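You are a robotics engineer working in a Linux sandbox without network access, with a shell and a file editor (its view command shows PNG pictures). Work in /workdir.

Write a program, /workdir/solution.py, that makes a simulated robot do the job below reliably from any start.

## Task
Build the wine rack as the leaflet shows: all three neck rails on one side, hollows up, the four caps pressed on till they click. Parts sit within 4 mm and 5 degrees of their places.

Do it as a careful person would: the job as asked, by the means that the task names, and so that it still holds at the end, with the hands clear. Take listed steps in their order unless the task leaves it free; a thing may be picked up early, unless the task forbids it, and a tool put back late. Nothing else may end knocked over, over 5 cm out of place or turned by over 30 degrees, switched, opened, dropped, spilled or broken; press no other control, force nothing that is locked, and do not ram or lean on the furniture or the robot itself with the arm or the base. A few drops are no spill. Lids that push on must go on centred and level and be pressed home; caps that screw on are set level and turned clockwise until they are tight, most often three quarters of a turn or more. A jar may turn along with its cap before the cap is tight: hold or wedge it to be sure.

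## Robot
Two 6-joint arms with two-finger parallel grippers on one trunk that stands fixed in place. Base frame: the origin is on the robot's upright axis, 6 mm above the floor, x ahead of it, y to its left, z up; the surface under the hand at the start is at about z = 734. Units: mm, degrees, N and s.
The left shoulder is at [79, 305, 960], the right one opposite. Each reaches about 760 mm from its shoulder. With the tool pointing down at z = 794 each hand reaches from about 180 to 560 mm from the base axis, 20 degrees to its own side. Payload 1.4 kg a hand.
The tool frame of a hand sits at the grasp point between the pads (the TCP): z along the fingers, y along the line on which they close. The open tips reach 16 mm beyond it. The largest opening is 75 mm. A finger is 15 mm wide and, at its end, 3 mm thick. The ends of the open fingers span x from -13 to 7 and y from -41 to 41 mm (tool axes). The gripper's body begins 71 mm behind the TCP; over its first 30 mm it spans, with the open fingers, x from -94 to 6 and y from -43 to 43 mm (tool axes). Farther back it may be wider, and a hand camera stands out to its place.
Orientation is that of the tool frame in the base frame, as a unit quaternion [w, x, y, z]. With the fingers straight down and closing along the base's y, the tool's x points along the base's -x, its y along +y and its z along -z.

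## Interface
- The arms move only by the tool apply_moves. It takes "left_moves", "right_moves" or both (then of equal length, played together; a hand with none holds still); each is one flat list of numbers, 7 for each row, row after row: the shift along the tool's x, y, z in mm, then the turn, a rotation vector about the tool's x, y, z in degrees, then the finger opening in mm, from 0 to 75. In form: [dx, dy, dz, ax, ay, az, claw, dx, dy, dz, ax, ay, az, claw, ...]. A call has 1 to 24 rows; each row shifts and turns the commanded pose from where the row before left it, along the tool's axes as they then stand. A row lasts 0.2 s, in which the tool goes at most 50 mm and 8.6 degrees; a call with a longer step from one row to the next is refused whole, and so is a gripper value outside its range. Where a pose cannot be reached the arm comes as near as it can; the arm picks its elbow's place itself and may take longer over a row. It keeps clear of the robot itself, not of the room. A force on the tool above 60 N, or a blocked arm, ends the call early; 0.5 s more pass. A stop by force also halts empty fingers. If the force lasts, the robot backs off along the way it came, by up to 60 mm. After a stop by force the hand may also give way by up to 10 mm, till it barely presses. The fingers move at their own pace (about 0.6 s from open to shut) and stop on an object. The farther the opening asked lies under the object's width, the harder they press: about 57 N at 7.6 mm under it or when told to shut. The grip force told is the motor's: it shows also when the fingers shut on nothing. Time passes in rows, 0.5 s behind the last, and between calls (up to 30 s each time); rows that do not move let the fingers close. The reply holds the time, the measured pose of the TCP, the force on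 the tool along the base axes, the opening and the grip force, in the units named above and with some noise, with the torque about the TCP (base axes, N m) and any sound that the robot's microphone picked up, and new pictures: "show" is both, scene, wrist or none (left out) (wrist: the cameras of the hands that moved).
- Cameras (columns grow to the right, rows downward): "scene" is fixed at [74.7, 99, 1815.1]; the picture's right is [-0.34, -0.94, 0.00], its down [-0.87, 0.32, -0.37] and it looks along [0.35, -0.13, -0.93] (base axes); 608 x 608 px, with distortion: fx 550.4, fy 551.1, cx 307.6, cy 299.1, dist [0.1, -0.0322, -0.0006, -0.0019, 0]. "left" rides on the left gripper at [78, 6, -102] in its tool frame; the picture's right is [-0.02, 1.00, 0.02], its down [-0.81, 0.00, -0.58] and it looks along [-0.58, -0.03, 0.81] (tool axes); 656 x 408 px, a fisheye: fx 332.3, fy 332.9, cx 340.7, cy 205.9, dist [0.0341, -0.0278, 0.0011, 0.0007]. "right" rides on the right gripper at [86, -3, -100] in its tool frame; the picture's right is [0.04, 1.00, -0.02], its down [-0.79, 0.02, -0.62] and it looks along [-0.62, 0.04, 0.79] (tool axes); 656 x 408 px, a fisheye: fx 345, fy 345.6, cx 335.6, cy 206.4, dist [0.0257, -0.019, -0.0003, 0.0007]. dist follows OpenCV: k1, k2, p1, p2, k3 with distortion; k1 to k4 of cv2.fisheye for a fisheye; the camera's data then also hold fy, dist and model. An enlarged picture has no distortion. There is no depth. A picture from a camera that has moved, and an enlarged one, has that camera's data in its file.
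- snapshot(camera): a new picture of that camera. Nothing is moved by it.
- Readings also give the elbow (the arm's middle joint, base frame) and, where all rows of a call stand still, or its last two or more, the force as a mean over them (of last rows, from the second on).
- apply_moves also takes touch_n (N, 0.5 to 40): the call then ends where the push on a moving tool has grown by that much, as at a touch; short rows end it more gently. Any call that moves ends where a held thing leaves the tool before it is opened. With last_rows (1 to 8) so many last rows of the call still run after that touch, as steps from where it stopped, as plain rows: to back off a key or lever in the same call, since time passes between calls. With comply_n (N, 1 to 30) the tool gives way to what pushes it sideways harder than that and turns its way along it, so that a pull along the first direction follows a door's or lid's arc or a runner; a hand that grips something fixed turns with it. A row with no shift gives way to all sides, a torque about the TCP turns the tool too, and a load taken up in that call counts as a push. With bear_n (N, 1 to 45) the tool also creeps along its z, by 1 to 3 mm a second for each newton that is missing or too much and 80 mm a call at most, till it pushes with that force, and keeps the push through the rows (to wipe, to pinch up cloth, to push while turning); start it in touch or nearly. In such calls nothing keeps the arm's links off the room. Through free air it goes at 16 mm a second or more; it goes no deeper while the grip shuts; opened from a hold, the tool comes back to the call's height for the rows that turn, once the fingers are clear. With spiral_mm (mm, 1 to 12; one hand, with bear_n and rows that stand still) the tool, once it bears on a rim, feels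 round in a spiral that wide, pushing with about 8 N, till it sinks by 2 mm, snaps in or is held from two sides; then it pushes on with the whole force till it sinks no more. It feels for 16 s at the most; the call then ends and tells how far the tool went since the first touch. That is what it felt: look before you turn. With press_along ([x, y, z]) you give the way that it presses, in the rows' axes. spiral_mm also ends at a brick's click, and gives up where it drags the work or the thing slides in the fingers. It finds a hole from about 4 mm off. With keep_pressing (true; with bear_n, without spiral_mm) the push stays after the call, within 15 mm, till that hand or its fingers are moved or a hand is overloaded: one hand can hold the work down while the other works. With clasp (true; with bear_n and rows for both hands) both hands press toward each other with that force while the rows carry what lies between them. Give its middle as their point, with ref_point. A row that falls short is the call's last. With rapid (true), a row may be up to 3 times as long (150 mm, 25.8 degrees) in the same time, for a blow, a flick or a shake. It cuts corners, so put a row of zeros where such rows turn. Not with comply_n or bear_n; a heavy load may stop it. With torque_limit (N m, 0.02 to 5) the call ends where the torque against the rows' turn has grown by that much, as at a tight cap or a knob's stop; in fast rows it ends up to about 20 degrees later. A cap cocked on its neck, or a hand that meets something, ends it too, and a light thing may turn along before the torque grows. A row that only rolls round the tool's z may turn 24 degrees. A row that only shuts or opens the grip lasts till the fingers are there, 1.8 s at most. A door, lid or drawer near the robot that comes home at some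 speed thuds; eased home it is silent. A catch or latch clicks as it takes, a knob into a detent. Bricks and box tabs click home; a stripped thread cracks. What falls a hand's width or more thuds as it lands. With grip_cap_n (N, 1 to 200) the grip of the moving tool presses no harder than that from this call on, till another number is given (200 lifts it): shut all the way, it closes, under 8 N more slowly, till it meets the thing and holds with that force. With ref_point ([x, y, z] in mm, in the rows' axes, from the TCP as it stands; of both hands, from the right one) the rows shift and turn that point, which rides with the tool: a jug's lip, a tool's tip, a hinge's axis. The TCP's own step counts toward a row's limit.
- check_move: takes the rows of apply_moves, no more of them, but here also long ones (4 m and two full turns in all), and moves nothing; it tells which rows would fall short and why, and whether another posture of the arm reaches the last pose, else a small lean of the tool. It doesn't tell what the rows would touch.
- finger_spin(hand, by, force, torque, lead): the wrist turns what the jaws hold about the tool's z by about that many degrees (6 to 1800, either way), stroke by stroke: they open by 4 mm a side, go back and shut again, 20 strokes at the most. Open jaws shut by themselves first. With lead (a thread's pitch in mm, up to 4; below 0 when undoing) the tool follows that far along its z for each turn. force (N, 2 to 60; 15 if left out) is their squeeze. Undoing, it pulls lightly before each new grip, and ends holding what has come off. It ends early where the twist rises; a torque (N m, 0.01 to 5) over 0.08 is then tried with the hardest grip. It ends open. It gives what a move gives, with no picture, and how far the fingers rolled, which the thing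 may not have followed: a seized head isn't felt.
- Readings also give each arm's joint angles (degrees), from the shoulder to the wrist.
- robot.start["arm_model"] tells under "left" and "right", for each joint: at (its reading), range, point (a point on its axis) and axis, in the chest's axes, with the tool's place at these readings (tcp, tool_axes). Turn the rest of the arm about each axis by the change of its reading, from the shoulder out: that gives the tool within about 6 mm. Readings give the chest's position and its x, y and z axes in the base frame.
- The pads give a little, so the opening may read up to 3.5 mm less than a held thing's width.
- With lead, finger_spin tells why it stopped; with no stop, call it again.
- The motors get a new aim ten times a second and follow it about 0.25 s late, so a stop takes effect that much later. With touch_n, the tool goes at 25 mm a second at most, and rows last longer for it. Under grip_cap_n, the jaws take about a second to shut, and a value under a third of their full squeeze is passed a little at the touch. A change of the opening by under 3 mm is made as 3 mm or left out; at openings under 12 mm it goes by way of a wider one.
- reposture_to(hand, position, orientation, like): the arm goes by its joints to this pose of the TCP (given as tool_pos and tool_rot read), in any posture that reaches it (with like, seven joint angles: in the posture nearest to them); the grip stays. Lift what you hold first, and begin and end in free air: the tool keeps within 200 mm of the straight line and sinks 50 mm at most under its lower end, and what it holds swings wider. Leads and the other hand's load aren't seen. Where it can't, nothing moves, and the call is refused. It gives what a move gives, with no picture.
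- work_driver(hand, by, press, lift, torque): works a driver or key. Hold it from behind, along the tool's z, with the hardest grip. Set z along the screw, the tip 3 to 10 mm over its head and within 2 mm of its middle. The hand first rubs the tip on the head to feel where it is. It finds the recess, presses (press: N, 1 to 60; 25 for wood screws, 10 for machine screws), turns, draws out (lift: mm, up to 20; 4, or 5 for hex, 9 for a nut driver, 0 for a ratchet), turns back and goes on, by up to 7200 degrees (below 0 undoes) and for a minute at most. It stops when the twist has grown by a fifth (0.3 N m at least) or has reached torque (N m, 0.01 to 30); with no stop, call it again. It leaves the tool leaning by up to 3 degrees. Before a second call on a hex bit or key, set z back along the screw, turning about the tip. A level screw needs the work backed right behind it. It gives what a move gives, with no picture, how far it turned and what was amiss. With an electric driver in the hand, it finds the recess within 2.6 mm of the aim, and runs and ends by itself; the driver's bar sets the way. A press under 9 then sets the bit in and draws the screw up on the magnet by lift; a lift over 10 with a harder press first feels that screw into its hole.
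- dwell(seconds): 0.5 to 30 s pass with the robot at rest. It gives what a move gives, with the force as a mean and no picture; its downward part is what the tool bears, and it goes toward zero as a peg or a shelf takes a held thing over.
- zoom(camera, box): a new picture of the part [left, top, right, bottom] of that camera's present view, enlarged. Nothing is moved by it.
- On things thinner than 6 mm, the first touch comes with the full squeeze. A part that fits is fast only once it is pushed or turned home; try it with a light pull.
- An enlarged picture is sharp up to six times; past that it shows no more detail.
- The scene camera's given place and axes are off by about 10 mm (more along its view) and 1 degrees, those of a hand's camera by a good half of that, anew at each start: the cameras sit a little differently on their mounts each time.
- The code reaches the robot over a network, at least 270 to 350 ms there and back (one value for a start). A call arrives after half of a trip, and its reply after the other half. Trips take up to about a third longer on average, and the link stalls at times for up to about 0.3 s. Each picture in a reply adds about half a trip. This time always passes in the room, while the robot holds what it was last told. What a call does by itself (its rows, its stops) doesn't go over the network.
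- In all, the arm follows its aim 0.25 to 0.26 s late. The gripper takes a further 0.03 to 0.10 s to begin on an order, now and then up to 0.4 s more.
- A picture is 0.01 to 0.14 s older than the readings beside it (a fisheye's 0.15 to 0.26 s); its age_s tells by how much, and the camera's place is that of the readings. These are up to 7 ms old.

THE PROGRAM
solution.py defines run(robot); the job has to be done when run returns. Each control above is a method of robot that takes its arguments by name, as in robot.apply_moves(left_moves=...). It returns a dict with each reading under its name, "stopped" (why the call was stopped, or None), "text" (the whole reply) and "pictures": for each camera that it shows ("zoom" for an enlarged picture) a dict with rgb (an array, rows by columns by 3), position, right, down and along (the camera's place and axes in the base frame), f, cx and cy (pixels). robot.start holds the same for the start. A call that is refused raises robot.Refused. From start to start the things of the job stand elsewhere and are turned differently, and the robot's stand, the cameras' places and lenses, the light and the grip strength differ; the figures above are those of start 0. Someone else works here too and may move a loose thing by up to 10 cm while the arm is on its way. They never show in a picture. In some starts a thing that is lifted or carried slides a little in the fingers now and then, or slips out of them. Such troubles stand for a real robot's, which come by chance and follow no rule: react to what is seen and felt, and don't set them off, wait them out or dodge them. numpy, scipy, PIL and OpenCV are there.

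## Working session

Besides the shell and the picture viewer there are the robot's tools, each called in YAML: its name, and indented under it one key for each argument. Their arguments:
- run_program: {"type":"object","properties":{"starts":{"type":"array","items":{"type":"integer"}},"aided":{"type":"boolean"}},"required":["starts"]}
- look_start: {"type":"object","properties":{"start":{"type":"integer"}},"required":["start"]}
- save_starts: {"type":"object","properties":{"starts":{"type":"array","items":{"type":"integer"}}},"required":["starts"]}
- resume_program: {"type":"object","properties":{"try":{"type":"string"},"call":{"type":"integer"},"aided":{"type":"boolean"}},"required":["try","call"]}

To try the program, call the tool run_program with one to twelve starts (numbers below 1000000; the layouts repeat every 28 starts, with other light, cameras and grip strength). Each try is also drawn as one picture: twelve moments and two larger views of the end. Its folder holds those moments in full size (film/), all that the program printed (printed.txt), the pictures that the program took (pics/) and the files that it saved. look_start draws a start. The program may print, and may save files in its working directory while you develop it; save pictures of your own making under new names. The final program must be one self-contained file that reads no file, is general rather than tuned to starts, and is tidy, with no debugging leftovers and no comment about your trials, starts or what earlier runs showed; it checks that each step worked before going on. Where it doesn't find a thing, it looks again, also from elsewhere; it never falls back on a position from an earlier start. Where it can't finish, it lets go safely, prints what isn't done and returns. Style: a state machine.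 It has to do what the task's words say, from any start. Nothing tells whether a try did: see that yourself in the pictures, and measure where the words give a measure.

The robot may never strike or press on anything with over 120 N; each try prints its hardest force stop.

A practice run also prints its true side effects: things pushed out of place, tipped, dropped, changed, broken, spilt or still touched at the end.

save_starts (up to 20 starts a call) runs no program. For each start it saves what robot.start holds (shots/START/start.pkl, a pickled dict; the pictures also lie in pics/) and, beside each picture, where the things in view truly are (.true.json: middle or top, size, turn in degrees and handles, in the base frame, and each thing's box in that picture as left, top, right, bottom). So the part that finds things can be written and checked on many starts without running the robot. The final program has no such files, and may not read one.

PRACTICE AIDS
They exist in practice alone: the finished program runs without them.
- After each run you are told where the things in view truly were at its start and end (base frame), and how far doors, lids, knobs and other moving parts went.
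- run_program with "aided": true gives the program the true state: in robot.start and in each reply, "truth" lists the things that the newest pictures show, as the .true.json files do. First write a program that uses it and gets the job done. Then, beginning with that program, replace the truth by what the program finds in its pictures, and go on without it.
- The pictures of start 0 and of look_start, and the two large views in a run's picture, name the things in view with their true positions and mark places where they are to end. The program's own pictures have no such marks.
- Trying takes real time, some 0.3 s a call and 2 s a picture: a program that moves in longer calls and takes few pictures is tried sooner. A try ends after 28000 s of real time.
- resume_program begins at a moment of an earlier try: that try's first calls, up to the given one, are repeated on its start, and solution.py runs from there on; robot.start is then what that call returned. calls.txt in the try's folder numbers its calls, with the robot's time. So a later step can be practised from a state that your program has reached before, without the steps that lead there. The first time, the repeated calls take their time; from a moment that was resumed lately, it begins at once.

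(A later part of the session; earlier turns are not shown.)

View /workdir/runs/048_start289/film.png

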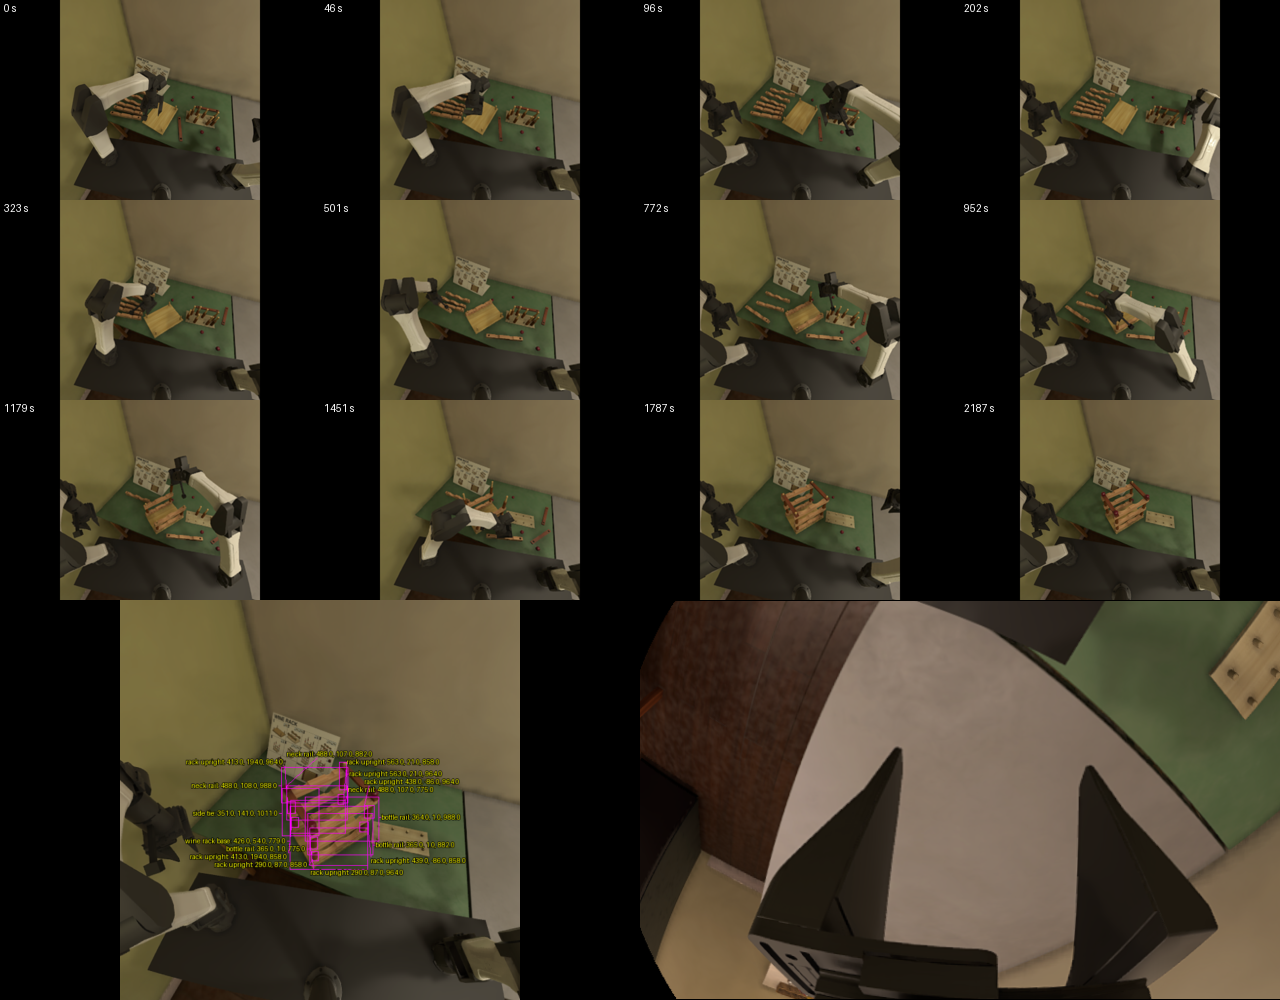

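```bash
cd /workdir; cat src/60_plan.py
```

```text
# ---------------------------------------------------------------- planning

HOVER = 11.     # between a held part and what it is about to meet
SLIDE = 20.     # how far a rail may sink between the fingers and still be held
DETOUR = 16.    # the cost of putting a part down and taking it anew
NEVER = 1e3     # the cost of what can't be done
RAKE = 45.      # how far a part that no grip reaches is drawn over the table
LENS = (82, 0, -101)    # about where a hand's camera sits; it sees little of a part that comes close to it

# How each kind is held: the height of the pinch on the part, the part's width there,
# how far from the fingertips the pinch lies, and the height at which the pinched sides end.
HOLDS = {**dict.fromkeys(RAILS, (20, 22, 13, 34)), **dict.fromkeys(UPRIGHTS, (92, 12, 13, 126)),
         'side tie': (7, 22, 6, 12), 'cap': (9, 26, 7, 19), 'base': (48, 12, 13, 74),
         **{kind: (top - 5 if SHAPES[kind].rolls else top / 2, width, 6, top)
            for kind in FALLEN for _, width, top in [SHAPES[kind].size]}}
BY_PEG = {**dict.fromkeys(UPRIGHTS, 145), 'base': 55}   # kinds held by a peg, and the headroom that they need
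PARKED = {'left': tool_pose(178, 399, 1000, 40), 'right': tool_pose(110, -445, 1000, -70)}


def opening_for(kind, scale):
    return HOLDS[kind][1] * scale + 16


def lean_of(grip):
    return np.degrees(np.abs(np.arcsin(grip[..., 2, 1])))


def backed_off(tools, distance, upward):
    """Tool poses this far up, or back along the fingers; leaning fingers go back more steeply."""
    return shift(z=distance) @ tools if upward else tools @ shift(0, distance * tools[..., 2, 1] / 2, -distance)


def grips_for(kind, scale, awkward=False):
    """Poses of the tool in a part's frame, and what each costs. Awkward ones serve only to fetch it."""
    height, width, depth, top = HOLDS[kind] * np.array([scale, scale, 1, scale])
    tilts, leans, yaws, places = np.arange(-35, 41, 5), [0], [0], [0, -45, 45] if kind in BARS else [0]
    length, from_top = SHAPES[kind].size[0], kind in FALLEN and proper(kind) in ROUND
    if kind in BY_PEG:
        tilts = np.arange(-35, 61, 5)
    elif from_top:
        tilts, yaws, places = np.arange(-40, 51, 5), (0, 180), 4 - length * np.array([.11, .25, .38])
    elif awkward:
        tilts, leans = np.arange(-45, 51, 5), np.arange(-40, 41, 8 if kind in RAILS else 4)
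        places = [0] if kind == 'cap' else (length / 2 - 35) * np.array([0, -1, 1])
    tilt, lean, yaw, along = grid(tilts, leans, yaws, places)
    height = height - 7 * (kind in RAILS) * (np.abs(along) == 45)     # under a hollow
    grips = (shift(along * scale, 0, height) @ turn('x', lean) @ tool_pose(0, 0, 0, yaw, tilt)
             @ shift(.36 * depth - .5, 0, depth - FINGER[0, 0]))
    tip = carry(grips, finger_corners(1, 0)[0, :2])[..., 2].min(1)
    slope = np.tan(np.radians(np.abs(lean)))
    lift = np.maximum(0, np.maximum(2.5, 1 + (width / 2 + 5) * slope) - tip)
    grips = shift(0, -lift * np.sign(lean) * slope, lift) @ grips
    cost = ((tilt - 10) / 30) ** 2 + np.abs(lean) / 2 + np.abs(along) / 20
    cost += DETOUR * from_top * (grips[:, 0, 2] > -.45)     # such a grip can't stand it up
    lens = carry(grips, [LENS])[:, 0] / scale
    cost += 3 * (np.min([solid.distance(lens) for solid in SHAPES[kind].solids], 0) < 20)
    pinches = tip + lift + width / 2 * slope < top - 4
    return grips[pinches], cost[pinches]


def hooks_for(kind, scale, end_on):
    """Poses of the shut fingers behind a part; their stroke along y; where that puts the part; and costs."""
    _, width, _, top = np.multiply(HOLDS[kind], scale)
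    length, stroke = SHAPES[kind].size[0] * scale, RAKE * (1 + end_on)
    tilt, lean, yaw, depth, end = grid(np.arange(-40, 41, 10), (30, 40, 50, 60), (0, 180), (7, 3 * (kind != 'cap')),
                                       (0, -1, 1) if proper(kind) in BARS and not end_on else [0])
    behind = (length if end_on else width) / 2 + (depth + 3) / np.tan(np.radians(80 - lean))
    hooks = (shift(.42 * end * length, -behind, top - depth + np.abs(tilt) / 14) @ turn('x', -lean)
             @ tool_pose(0, 0, 0, yaw, tilt) @ shift(z=-FINGER[0, 0]))
    drawn = shift(0, stroke * (1 - .64 * end ** 2)) @ turn('z', 1.52 * end * stroke / length / RAD)
    return hooks, stroke, drawn, 5 * end ** 2 - depth + 30 * end_on


def squared(kind, grip):
    """The grip as it becomes when the closing pads have pushed the part square between them."""
    across = unit(grip[:3, 1] * (kind in ROUND, 1, 0))
    grip = grip.copy()
    grip[:3, :3] = Rotation.align_vectors(across, grip[:3, 1])[0].as_matrix() @ grip[:3, :3]
    return shift(*-(grip[:3, 3] @ across) * across) @ grip


def turns_of(kind):
    """The turns about its upright axis that leave a part, or a peg of the base, the same to the fingers."""
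    return turn('z', np.arange(0, 360, 180 if proper(kind) in BARS else 20 if kind in KIT else 360))


def hand_balls(gap, mount):
    """Balls that fill the fingers, the gripper and the camera: x, y, z and radius in the tool frame."""
    balls = [(x, y, -86, 17) for x in (-78, -55, -32, -10) for y in (-28, 0, 28)]
    balls += [(-44, 0, z, 33) for z in (-115, -140, -166)]
    balls += [(*carry(mount, (0, 0, -10)), 21), (45, 0, -125, 16), (10, 0, -125, 16)]
    for z in (14.5, 9, 2, -6, -15, -26, -39, -56):
        front, rear, thick = (np.interp(-z, -FINGER[:, 0], FINGER[:, k]) for k in (1, 2, 3))
        balls += [(x, sign * (gap + thick) / 2, z, thick / 2)
                  for x in np.linspace(front - thick / 3, rear + thick / 2, 3 + (z < -10)) for sign in (-1, 1)]
    return np.array(balls)


def part_balls(kind, scale):
    """Balls that fill a part, in its own frame."""
    size = SHAPES[kind].size * scale
    radius = min(size) / 2
    x, y, z = grid(*(np.linspace(radius, length - radius, round(length / 20)) - length / 2 for length in size))
    return np.c_[x, y, z + size[2] / 2, np.full(len(x), max(radius, 11))]


def shortest_path(nodes, free):
    """The postures on the shortest free way from the first of these to the second; none if there is no way."""
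    lengths, checked = norm((nodes[:, None] - nodes) * JOINT_TRAVEL) + 30, set()
    for _ in range(2000):
        before = dijkstra(lengths, indices=1, return_predecessors=True)[1]
        if before[0] < 0:
            break
        path = [0]
        while path[-1] != 1:
            path.append(before[path[-1]])
        for i, j in set(zip(path, path[1:])) - checked:
            checked.add((i, j))
            if not free(np.linspace(nodes[i], nodes[j], int(lengths[i, j] / 12) + 1)[1:-1]).all():
                lengths[i, j] = lengths[j, i] = np.inf
        if np.isfinite(lengths[path[:-1], path[1:]]).all():
            return nodes[path]
    return []


@dataclass
class Errand:
    """One hand takes a part to its seat, or to a spot on the table on the way there."""
    cost: float
    side: str
    part: Part
    grip: np.ndarray    # the tool in the part's frame
    turn: np.ndarray    # the part in the frame of the seat or the spot
    seat: Seat
    spot: np.ndarray = None
    stroke: np.ndarray = None   # of the shut fingers, if the part is only raked
    misses: int = 0

    def __lt__(self, other):
        return self.cost < other.cost


@dataclass
class Slide:
    """Both hands slide the base through the poses of a sweep, once the blockers are out of its way."""
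    sweep: np.ndarray
    blockers: list
    grips: dict


class Planner:
    """Finds grips, spots and ways that the arms can reach without touching anything."""

    def __init__(self, world, room, steps):
        self.world, self.room, self.steps = world, room, steps
        self.seats, self.slide = sum(steps, []), None

    def body(self, side, q, gap):
        """The middles and radii of balls that fill an arm at the postures q: as it truly is, and as it reads."""
        balls = {6: hand_balls(gap, self.world.mount(side)), **ARM_BALLS}
        points = [np.concatenate([carry(links[k], np.array(own)[:, :3]) for k, own in balls.items()], 1)
                  for links in (self.world.links(side, q), links_at(side, q))]
        return np.array(points), np.concatenate(list(balls.values()))[:, 3]

    @staticmethod
    def apart(one, other):
        """The gap between two arms' bodies, judged by their large balls and their fingertips."""
        (a, r), (b, s) = ((points[..., (radii > 15) | (radii < 2), :], radii[(radii > 15) | (radii < 2)])
                          for points, radii in (one, other))
        squares = (a ** 2).sum(3)[..., None] + (b ** 2).sum(3)[..., None, :] - 2 * a @ np.swapaxes(b, 2, 3)
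        return (np.sqrt(squares) - r[:, None] - s).min((0, 2, 3))

    def clearance(self, side, postures, gap, things, held=None, readings=PARKED):
        """For each posture: the least room round the arm. Fingertips may come close to the table."""
        world, room, other = self.world, self.room, OTHER[side]
        other = self.body(other, joints_for(other, readings[other])[None], 40)
        load = part_balls(held.kind, world.scale) if held else np.zeros((0, 4))
        hold = inv(world.grip(held)) if held else np.eye(4)

        def from_trunk(points, radii):
            pedestals = np.min([pedestal.distance(points) for pedestal in PEDESTALS], 0) + NEVER * (radii > 40)
            return np.minimum(SHELF.distance(points - SHELF_PLACE), pedestals)

        def least_room(q):
            (points, as_read), radii = body = self.body(side, q, gap)
            allowed = np.minimum((from_trunk(as_read, radii) - radii).min(1) - 13, self.apart(body, other) - 22)
            points = np.concatenate([points, carry(world.links(side, q)[6] @ hold, load[:, :3])], 1)
            radii, height = np.r_[radii, load[:, 3]], points[..., 2] - world.table
            distance = np.min([world.distance(points, things), from_trunk(points, radii) - 6 * (radii > 20),
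                               height + 12 * (radii < 4), on_map(room.wall, points),
                               np.maximum(on_map(room.holder, points), height - 35),
                               on_map(room.tall, points) + np.minimum(.2 * height, 25)], 0)
            return np.minimum((distance - radii).min(1), allowed)

        return in_batches(least_room, postures, 400)

    def strain(self, side, tools, lift):
        """The joints at each tool pose and on the way up or back from it, and the cost of nearing their limits."""
        q = self.world.joints(side, backed_off(tools[..., None, :, :], np.array([0, .3, 1]) * (lift or 50), lift))
        room = self.world.joint_room(side, q).min(-1)
        _, _, elbow, _, sway, roll = np.moveaxis(q[..., 0, :], -1, 0)
        cost = np.square([np.maximum(0, 14 - room) / 8, np.maximum(0, 48 - elbow) / 8, sway / 40, roll / 120]).sum(0)
        return q, np.where(room > 2, cost, NEVER)

    def access(self, side, kind, poses, grips, things, lift=None, margin=2):
        """For each pose of a part and each grip: the cost of getting there, and the part's best turn."""
        turns = turns_of(kind)
        q, cost = self.strain(side, poses[:, None, None] @ turns @ grips[:, None], lift or BY_PEG.get(kind))
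        reached = cost < NEVER
        room = self.clearance(side, q[reached].reshape(-1, 6), opening_for(kind, self.world.scale), things)
        room = room.reshape(-1, 3).min(1)
        cost[reached] += np.where(room > margin, (np.maximum(0, 14 - room) / 6) ** 2, NEVER)
        return cost.min(2), turns[cost.argmin(2)]

    def seat_pose(self, seat):
        """Where a seat is, or will be once the base has been slid."""
        base = self.slide.sweep[-1] if self.slide else self.world.pose(self.world.parts[0])
        return base @ scaled(seat.anchor, self.world.scale)

    def seat_lift(self, seat):
        return seat.depth * self.world.scale + HOVER

    def rack(self, seats):
        """The things that will fill these seats."""
        return [(seat.kind, self.seat_pose(seat)) for seat in seats]

    def open_seats(self):
        """The empty seats of the first step that isn't done."""
        return next(filter(None, ([seat for seat in step if not seat.part] for step in self.steps)), [])

    def surroundings(self, seat):
        """What will stand about when the step of this seat begins."""
        if seat in self.open_seats() and not self.slide:
            return self.world.resting()
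        earlier = itertools.takewhile(lambda step: seat not in step, self.steps)
        return self.rack([Seat('base', np.eye(4), 0), *itertools.chain(*earlier)])

    def placing(self, side, seat, grips, filled=()):
        """The cost of each grip at a seat, and the part's best turn, once these other seats have been filled."""
        poses, things = self.seat_pose(seat)[None], self.surroundings(seat) + self.rack({seat, *filled})
        cost, turns = self.access(side, seat.kind, poses, grips, things, self.seat_lift(seat))
        return cost[0], turns[0]

    def picking(self, side, part, grips, things):
        """The cost of each grip on a part. Once the part has given trouble, other and roomier grips get a chance."""
        margin = 2 + self.world.random.uniform(0, min(2 * part.troubles, 4))
        cost, turns = self.access(side, part.kind, self.world.pose(part)[None], grips, things, margin=margin)
        return cost[0] + self.world.random.uniform(0, 3 * part.troubles, len(grips)), turns[0]

    def direct(self, parts, seats):
        """For each of these like seats of one step, and each part: the best errand straight from one to the other."""
        grips, price = grips_for(seats[0].kind, self.world.scale)
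        things, errands = self.surroundings(seats[0]) + self.rack(seats), {}
        for side in SIDES:
            places = {seat: self.placing(side, seat, grips) for seat in seats}
            for part in parts:
                pick, starts = self.picking(side, part, grips, things)
                for seat, (place, ends) in places.items():
                    cost = pick + place + price
                    i = cost.argmin()
                    errands.setdefault((seat, part), []).append(
                        Errand(cost[i], side, part, starts[i] @ grips[i], ends[i] @ inv(starts[i]), seat))
        return [[min(errands[seat, part]) for part in parts] for seat in seats]

    def room_for(self, part, poses):
        """How much room a part would have on the table in each of these poses."""
        world = self.world
        things = world.resting(but=part) + self.rack(seat for seat in self.seats if not seat.part)
        things += [('base', pose) for pose in (self.slide.sweep if self.slide else ())]
        points = carry(poses, part_balls(part.kind, world.scale)[:, :3])
        return np.min([world.distance(points, things), on_map(self.room.rim, points) + 5]
                      + [on_map(values, points) - 10 for values in (self.room.holder, self.room.tall)], 0).min(1)

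    def spots(self, part):
        """Poses on the table that are free for a part, with a cost for being cramped or where things are amiss."""
< truncated lines 277-290 >
...orld.pose(part), proper(part.kind) in BARS, []
        for side, way in itertools.product(SIDES, turn('z', np.arange(0, 360, 90)) if bar else turns_of(part.kind)):
            hooks, stroke, drawn, price = hooks_for(part.kind, world.scale, bar and abs(way[0, 0]) < .5)
            spots = pose @ way @ drawn @ inv(way)
            q, cost = self.strain(side, pose @ way @ shift(0, (0, stroke)) @ hooks[:, None], None)
            fit = np.flatnonzero((cost.max(1) < NEVER) & (self.room_for(part, spots) > 8))
            rooms = self.clearance(side, q[fit].reshape(-1, 6), 0, world.resting(but=part)).reshape(-1, 6).min(1)
            errands += [Errand(NEVER / 2 + price[i] + cost[i].sum() - room, side, part, way @ hooks[i], np.eye(4), seat,
                               spots[i], stroke * (pose @ way)[:2, 1]) for i, room in zip(fit, rooms) if room > 2]
        return min(errands, default=None)

    def holds(self, side, part, things):
        """The best few grips by which a hand can fetch a part, with their costs."""
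        if part.holder != 'table':
            return [(0, self.world.grip(part))] * (part.holder == side)
        grips, price = grips_for(part.kind, self.world.scale, awkward=True)
        pick, starts = self.picking(side, part, grips, things)
        return [(pick[i] + price[i], starts[i] @ grips[i]) for i in np.argsort(pick + price)[:6] if pick[i] < NEVER]

    def detour(self, part, seat):
        """The best errand to a spot that brings a part nearer to going into its seat; None if there is none."""
        kind, things, held = part.kind, self.world.resting(but=part), part.holder != 'table'
        holds = {side: self.holds(side, part, things) for side in SIDES}
        if not any(holds.values()):
            hemmed_in = seat not in self.open_seats() and any(self.holds(side, part, []) for side in SIDES)
            return None if hemmed_in or kind in BY_PEG else self.raking(part, seat)
        (spots, cramped), (grips, price) = self.spots(part), grips_for(seat.kind, self.world.scale)
        onward, errands = NEVER / (1 + (held or kind in FALLEN)) + np.abs(spots[:, 0, 3] - 400) / 20, []
        for side in SIDES:      # the cost of going on from each spot: to the seat, or with a hand that has no hold yet
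            place = price + self.placing(side, seat, grips)[0]
            place += self.world.random.uniform(0, part.detours ** 2, len(grips))    # so as not to go round in circles
            fit = np.argsort(place)[:3]
            for extra, about in [(0, self.surroundings(seat))] + [(DETOUR, [])] * (not holds[side]):
                pick = self.access(side, seat.kind, spots, grips[fit], things + about)[0]
                onward = np.minimum(onward, (pick + place[fit]).min(1) + extra)
        endings = [(kind, np.eye(4), onward)]
        if kind in FALLEN:      # it is stood up, or else laid down again so that it can be
            endings = [(SHAPES[kind].before, scaled(SHAPES[kind].righted, self.world.scale), onward)]
            if held or part.detours < 3 and all(cost > 4 for side in SIDES for cost, _ in holds[side]):
                grips, price = grips_for(kind, self.world.scale)
                again = [self.access(side, kind, spots, grips[np.argsort(price)[:12]], things)[0] for side in SIDES]
                endings.append((kind, np.eye(4), np.min(again, (0, 2)) + .6 * NEVER))
        for side, (becomes, stance, onward) in itertools.product(SIDES, endings if len(spots) else ()):
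            slack = 5 * (becomes != kind and proper(kind) in BARS)  # in standing a bar up, a finger may touch the table
            for cost, grip in holds[side]:
                tool = shift(z=slack) @ stance @ (grip if held else squared(kind, grip))
                put, ends = self.access(side, becomes, spots, tool[None], things)
                total = cost + put[:, 0] + cramped + onward
                i = total.argmin()
                errands.append(Errand(total[i], side, part, grip, ends[i, 0] @ stance, seat, spots[i]))
        return min((errand for errand in errands if errand.cost < NEVER), default=None)

    def clear_away(self, part):
        return self.detour(part, next(seat for seat in self.seats if seat.kind == proper(part.kind) and not seat.part))

    def neighbours(self, part):
        """The loose parts that may keep the hand from this one, the nearest first."""
        world = self.world
        points = carry(world.pose(part), part_balls(part.kind, world.scale)[:, :3])
        gaps = {other: world.distance(points, [(other.kind, world.pose(other))], 150.).min() for other in world.loose()}
        return sorted((other for other in gaps if other is not part and gaps[other] < 150), key=gaps.get)

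    def share_out(self):
        """Allots the loose parts to the empty seats, those near the rack to the early ones. Gives direct errands."""
        world, errands = self.world, []
        for kind in KIT:
            parts = [part for part in world.loose() if part.kind == kind]
            steps = [[seat for seat in step if seat.kind == kind and not seat.part] for step in self.steps]
            table = [row for seats in steps if seats for row in self.direct(parts, seats)][:len(parts)]
            if table:
                cost = [[min(errand.cost, DETOUR) + norm((world.pose(errand.part) - self.seat_pose(errand.seat))[:2, 3])
                         / (100 + errand.seat.anchor[2, 3]) for errand in row] for row in table]
                errands += [table[i][j] for i, j in zip(*linear_sum_assignment(cost))]
        return errands

    def next_errand(self):
        """What to do next; None if nothing can be done. Detours come early, as the growing rack blocks them."""
        errands, seats = self.share_out(), self.open_seats()
        ready = [errand for errand in errands if errand.seat in seats and errand.cost <= DETOUR]
        for errand in errands:
            if errand.cost > DETOUR and (not ready if errand.seat in seats else errand.part.detours < 3):
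                detour = self.detour(errand.part, errand.seat)
                if detour and detour < errand:
                    return detour

        def hemmed_in(errand):
            grips = grips_for(errand.seat.kind, self.world.scale)[0]
            return self.placing(errand.side, errand.seat, grips, seats)[0].min()

        possible = ready or [errand for errand in errands if errand.seat in seats and errand.cost < NEVER]
        return max(possible, key=hemmed_in, default=None)

    def stand_cost(self, bases):
        """How hard the top seats are to reach for each pose of the base, with a little for changing hands."""
        cost, steps, scale = np.zeros(len(bases)), self.steps, self.world.scale
        for k, seat in ((k, seat) for k in (-2, -3, -1) for seat in steps[k]):
            grips, price = grips_for(seat.kind, self.world.scale)
            tools = (scaled(seat.anchor, scale) @ turns_of(seat.kind)[:, None] @ grips).reshape(-1, 4, 4)
            costs, below = [], [(lower.kind, scaled(lower.anchor, scale)) for lower in sum(steps[:k], [])]
            for side in SIDES:
                balls = hand_balls(40, self.world.mount(side))
                room = self.world.distance(carry(tools, balls[:, :3]), below)
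                fit = np.flatnonzero((room - balls[:, 3]).min(1) > 5)
                fit = fit[np.resize(grips[:, 0, 2] > .15, len(tools))[fit] | (seat.kind in BARS)][::-2]
                extra = np.resize(price, len(tools))[fit] + ((side == 'left') != (seat.kind in RAILS))

                def least_strain(some):
                    return (self.strain(side, some[:, None] @ tools[fit], self.seat_lift(seat))[1] + extra).min(1)

                costs.append(in_batches(least_strain, bases[cost < NEVER], 100))
            cost[cost < NEVER] += np.min(costs, 0)
        return cost

    def plan_slide(self):
        """Settles where the base should stand to have all seats in reach, and how to get it there."""
        world, room, start = self.world, self.room, self.world.pose(self.world.parts[0])
        plan = np.transpose(grid(np.linspace(-.5, .5, 7), np.linspace(-.5, .5, 5), [0])) * SHAPES['base'].size

        def sweeps_of(moves):
            x, y, yaw = np.moveaxis(np.linspace(0, moves, 7, axis=1), 2, 0)
            return shift(x, y) @ start @ turn('z', yaw)

        def effort(moves):
            points = carry(sweeps_of(moves)[:, 1:], plan * world.scale)
            free = np.minimum(on_map(room.holder, points), on_map(room.tall, points)).min(2) > np.linspace(6, 25, 6)
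            overhang = np.maximum(0, -on_map(room.rim, points[:, -1]).min(1))
            possible = free.all(1) & (overhang < 35) & (points[:, -1, :, 0].min(1) > 195)
            return np.where(possible, 4 + overhang / 8 + norm(moves * (.01, .01, .04)), NEVER)

        def in_the_way(part, sweeps):
            """Which sweeps would meet a part, or leave no room for the fingers beside one that is needed last."""
            points = carry(inv(sweeps[:, 1:]) @ world.pose(part), part_balls(part.kind, world.scale)[:, :3])
            gaps = SHAPES['base'].solids[0].distance(points / world.scale).min(2)
            return (gaps.min(1) < 21) | (gaps[:, -1] < 40) & (part.kind in ('side tie', 'cap'))

        moves = world.random.uniform((290, -100, -50), (470, 330, 50), (16000, 3)) - (*start[:2, 3], 0)
        cost = in_batches(effort, moves, 1000)
        moves[0] = cost[0] = 0
        sweeps, cost = sweeps_of(moves[cost < NEVER][:1500]), cost[cost < NEVER][:1500]
        met = np.array([in_the_way(part, sweeps) for part in world.parts[1:]])
        cost += 3 * met.sum(0) + self.stand_cost(sweeps[:, -1])
        for i in itertools.takewhile(lambda i: cost[i] < NEVER, np.argsort(cost)[:40]):
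            blockers = list(itertools.compress(world.parts[1:], met[:, i]))
            things = [(part.kind, world.pose(part)) for part in world.parts[1:] if part not in blockers]
            self.slide = Slide(sweeps[i], blockers, self.two_hands(sweeps[i, ::2], things)) if i else None
            if (not i or self.slide.grips) and all(map(self.clear_away, blockers)):
                return
        self.slide = None

    def two_hands(self, sweep, things):
        """For each hand a grip on a peg of the base that serves all along the sweep; None if there is none."""
        grips, price = (values[7::2] for values in grips_for('base', self.world.scale))
        pegs = shift(*np.transpose(CORNERS) * self.world.scale)
        grips = (pegs[:, None, None] @ turns_of('base')[:, None] @ grips).reshape(-1, 4, 4)
        options = []
        for side in SIDES:
            q, cost = self.strain(side, sweep @ grips[:, None], BY_PEG['base'])
            cost = cost.max(1) + np.resize(price, len(cost))
            for i, pose in enumerate(sweep):
                fit = np.flatnonzero(cost < NEVER)
                cost[fit] += NEVER * (self.clearance(side, q[fit, i, 0], 40, things + [('base', pose)]) < 10)
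            options.append([(cost[i], grips[i], self.body(side, q[i, :, ::2].reshape(-1, 6), 40))
                            for i in np.flatnonzero(cost < NEVER)])
        for left, right in sorted(itertools.product(*options), key=lambda pair: pair[0][0] + pair[1][0])[:3000]:
            if self.apart(left[2], right[2]).min() > 30:
                return {'left': left[1], 'right': right[1]}
        return None

    def lookout(self, target):
        """A hand, and a roomy pose for it from which its camera sees this point."""
        world, options = self.world, []
        yaw, tilt, aside, distance = world.random.uniform((-180, -15, -80, 130), (180, 60, 80, 330), (600, 4)).T
        poses = tool_pose(*target, yaw, tilt) @ shift(0, aside, -distance)
        for side in SIDES:
            q = world.joints(side, poses)
            fit = np.flatnonzero(world.joint_room(side, q) > 8)
            for i, room in zip(fit, self.clearance(side, q[fit], 75, world.resting())):
                if room > 25:
                    cost = distance[i] + abs(tilt[i]) - 2 * min(room, 60) + world.random.uniform(0, 100)
                    options.append((cost, side, i))
        for _, side, i in sorted(options):
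            if not world.hidden((poses[i] @ world.mount(side))[:3, 3], target[None])[0]:
                return side, poses[i]
        raise Trouble('there is no place to look from')

    def raised(self, side, tool, held):
        """A pose of the tool, lifted by as much as the held rail may have sunk, as far as the arm has room."""
        poses = shift(z=np.linspace(SLIDE, 0, 6)) @ tool
        q = self.world.joints(side, poses)
        fit = self.world.joint_room(side, q) > 5
        fit[fit] = self.clearance(side, q[fit], HOLDS[held.kind][1], self.world.resting(), held) > 5
        return next(iter(poses[fit]), tool)

    def way(self, side, goal, gap, held=None):
        """Postures between which the joints can go straight, from here to a pose of the tool.

        Where it can, the hand leaves and enters tight places upright or along its fingers, not sideways.
        """
        world, things = self.world, self.world.resting()
        ends = np.array([world.hand(side), goal])
        steps = shift(z=np.arange(0, 250, 30))[:, None]
        aside = shift(*world.random.uniform((-90, -90, 0), (90, 90, 70), (40, 3)).T)[:, None]
        raised = world.joints(side, np.r_[steps @ ends, ends @ inv(steps[1:4]), aside @ ends])
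        if not np.isfinite(raised[0]).all():
            raise Trouble('a pose is out of reach')
        low, high = (150, 830, 0, -.2, -.3), (500, 1150, 60, 1.2, 1.3)
        radius, z, tilt, share, roll = world.random.uniform(low, high, (150, 5)).T
        extra = joints_for(side, tool_pose(FOOT[side][0] + radius, FOOT[side][1], z, 0, tilt))
        extra[:, [0, 5]] = raised[0, 0, [0, 5]] + np.c_[share, roll] * (raised[0, 1] - raised[0, 0])[[0, 5]]
        nodes = np.r_[raised.reshape(-1, 6)[2:], extra]
        nodes = np.r_[raised[0], nodes[world.joint_room(side, nodes) > 1]]
        tight = np.minimum(self.clearance(side, raised[0], gap, things, held, world.readings) - 1.5, 6)
        if tight[1] < -6:
            raise Trouble('there is no room for the arm')

        def free(q):
            away = np.maximum(0, norm((q[:, None] - raised[0]) * JOINT_TRAVEL) - 90)
            offset = world.links(side, q)[6][:, None, :3, 3] - ends[:, :3, 3]
            sideways = np.minimum(norm(offset[..., :2]), norm(np.cross(offset, ends[:, :3, 2])))
            needed = np.minimum((tight + np.maximum(.15 * away, shyness * sideways)).min(1), ample)
            return self.clearance(side, q, gap, things, held, world.readings) > needed

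        for shyness, ample in ((.5, 20), (.25, 18), (.1, 14), (0, 10)):
            path = shortest_path(nodes[free(nodes) | (np.arange(len(nodes)) < 2)], free)
            if len(path):
                return path
        raise Trouble('there is no clear way for the arm')
```

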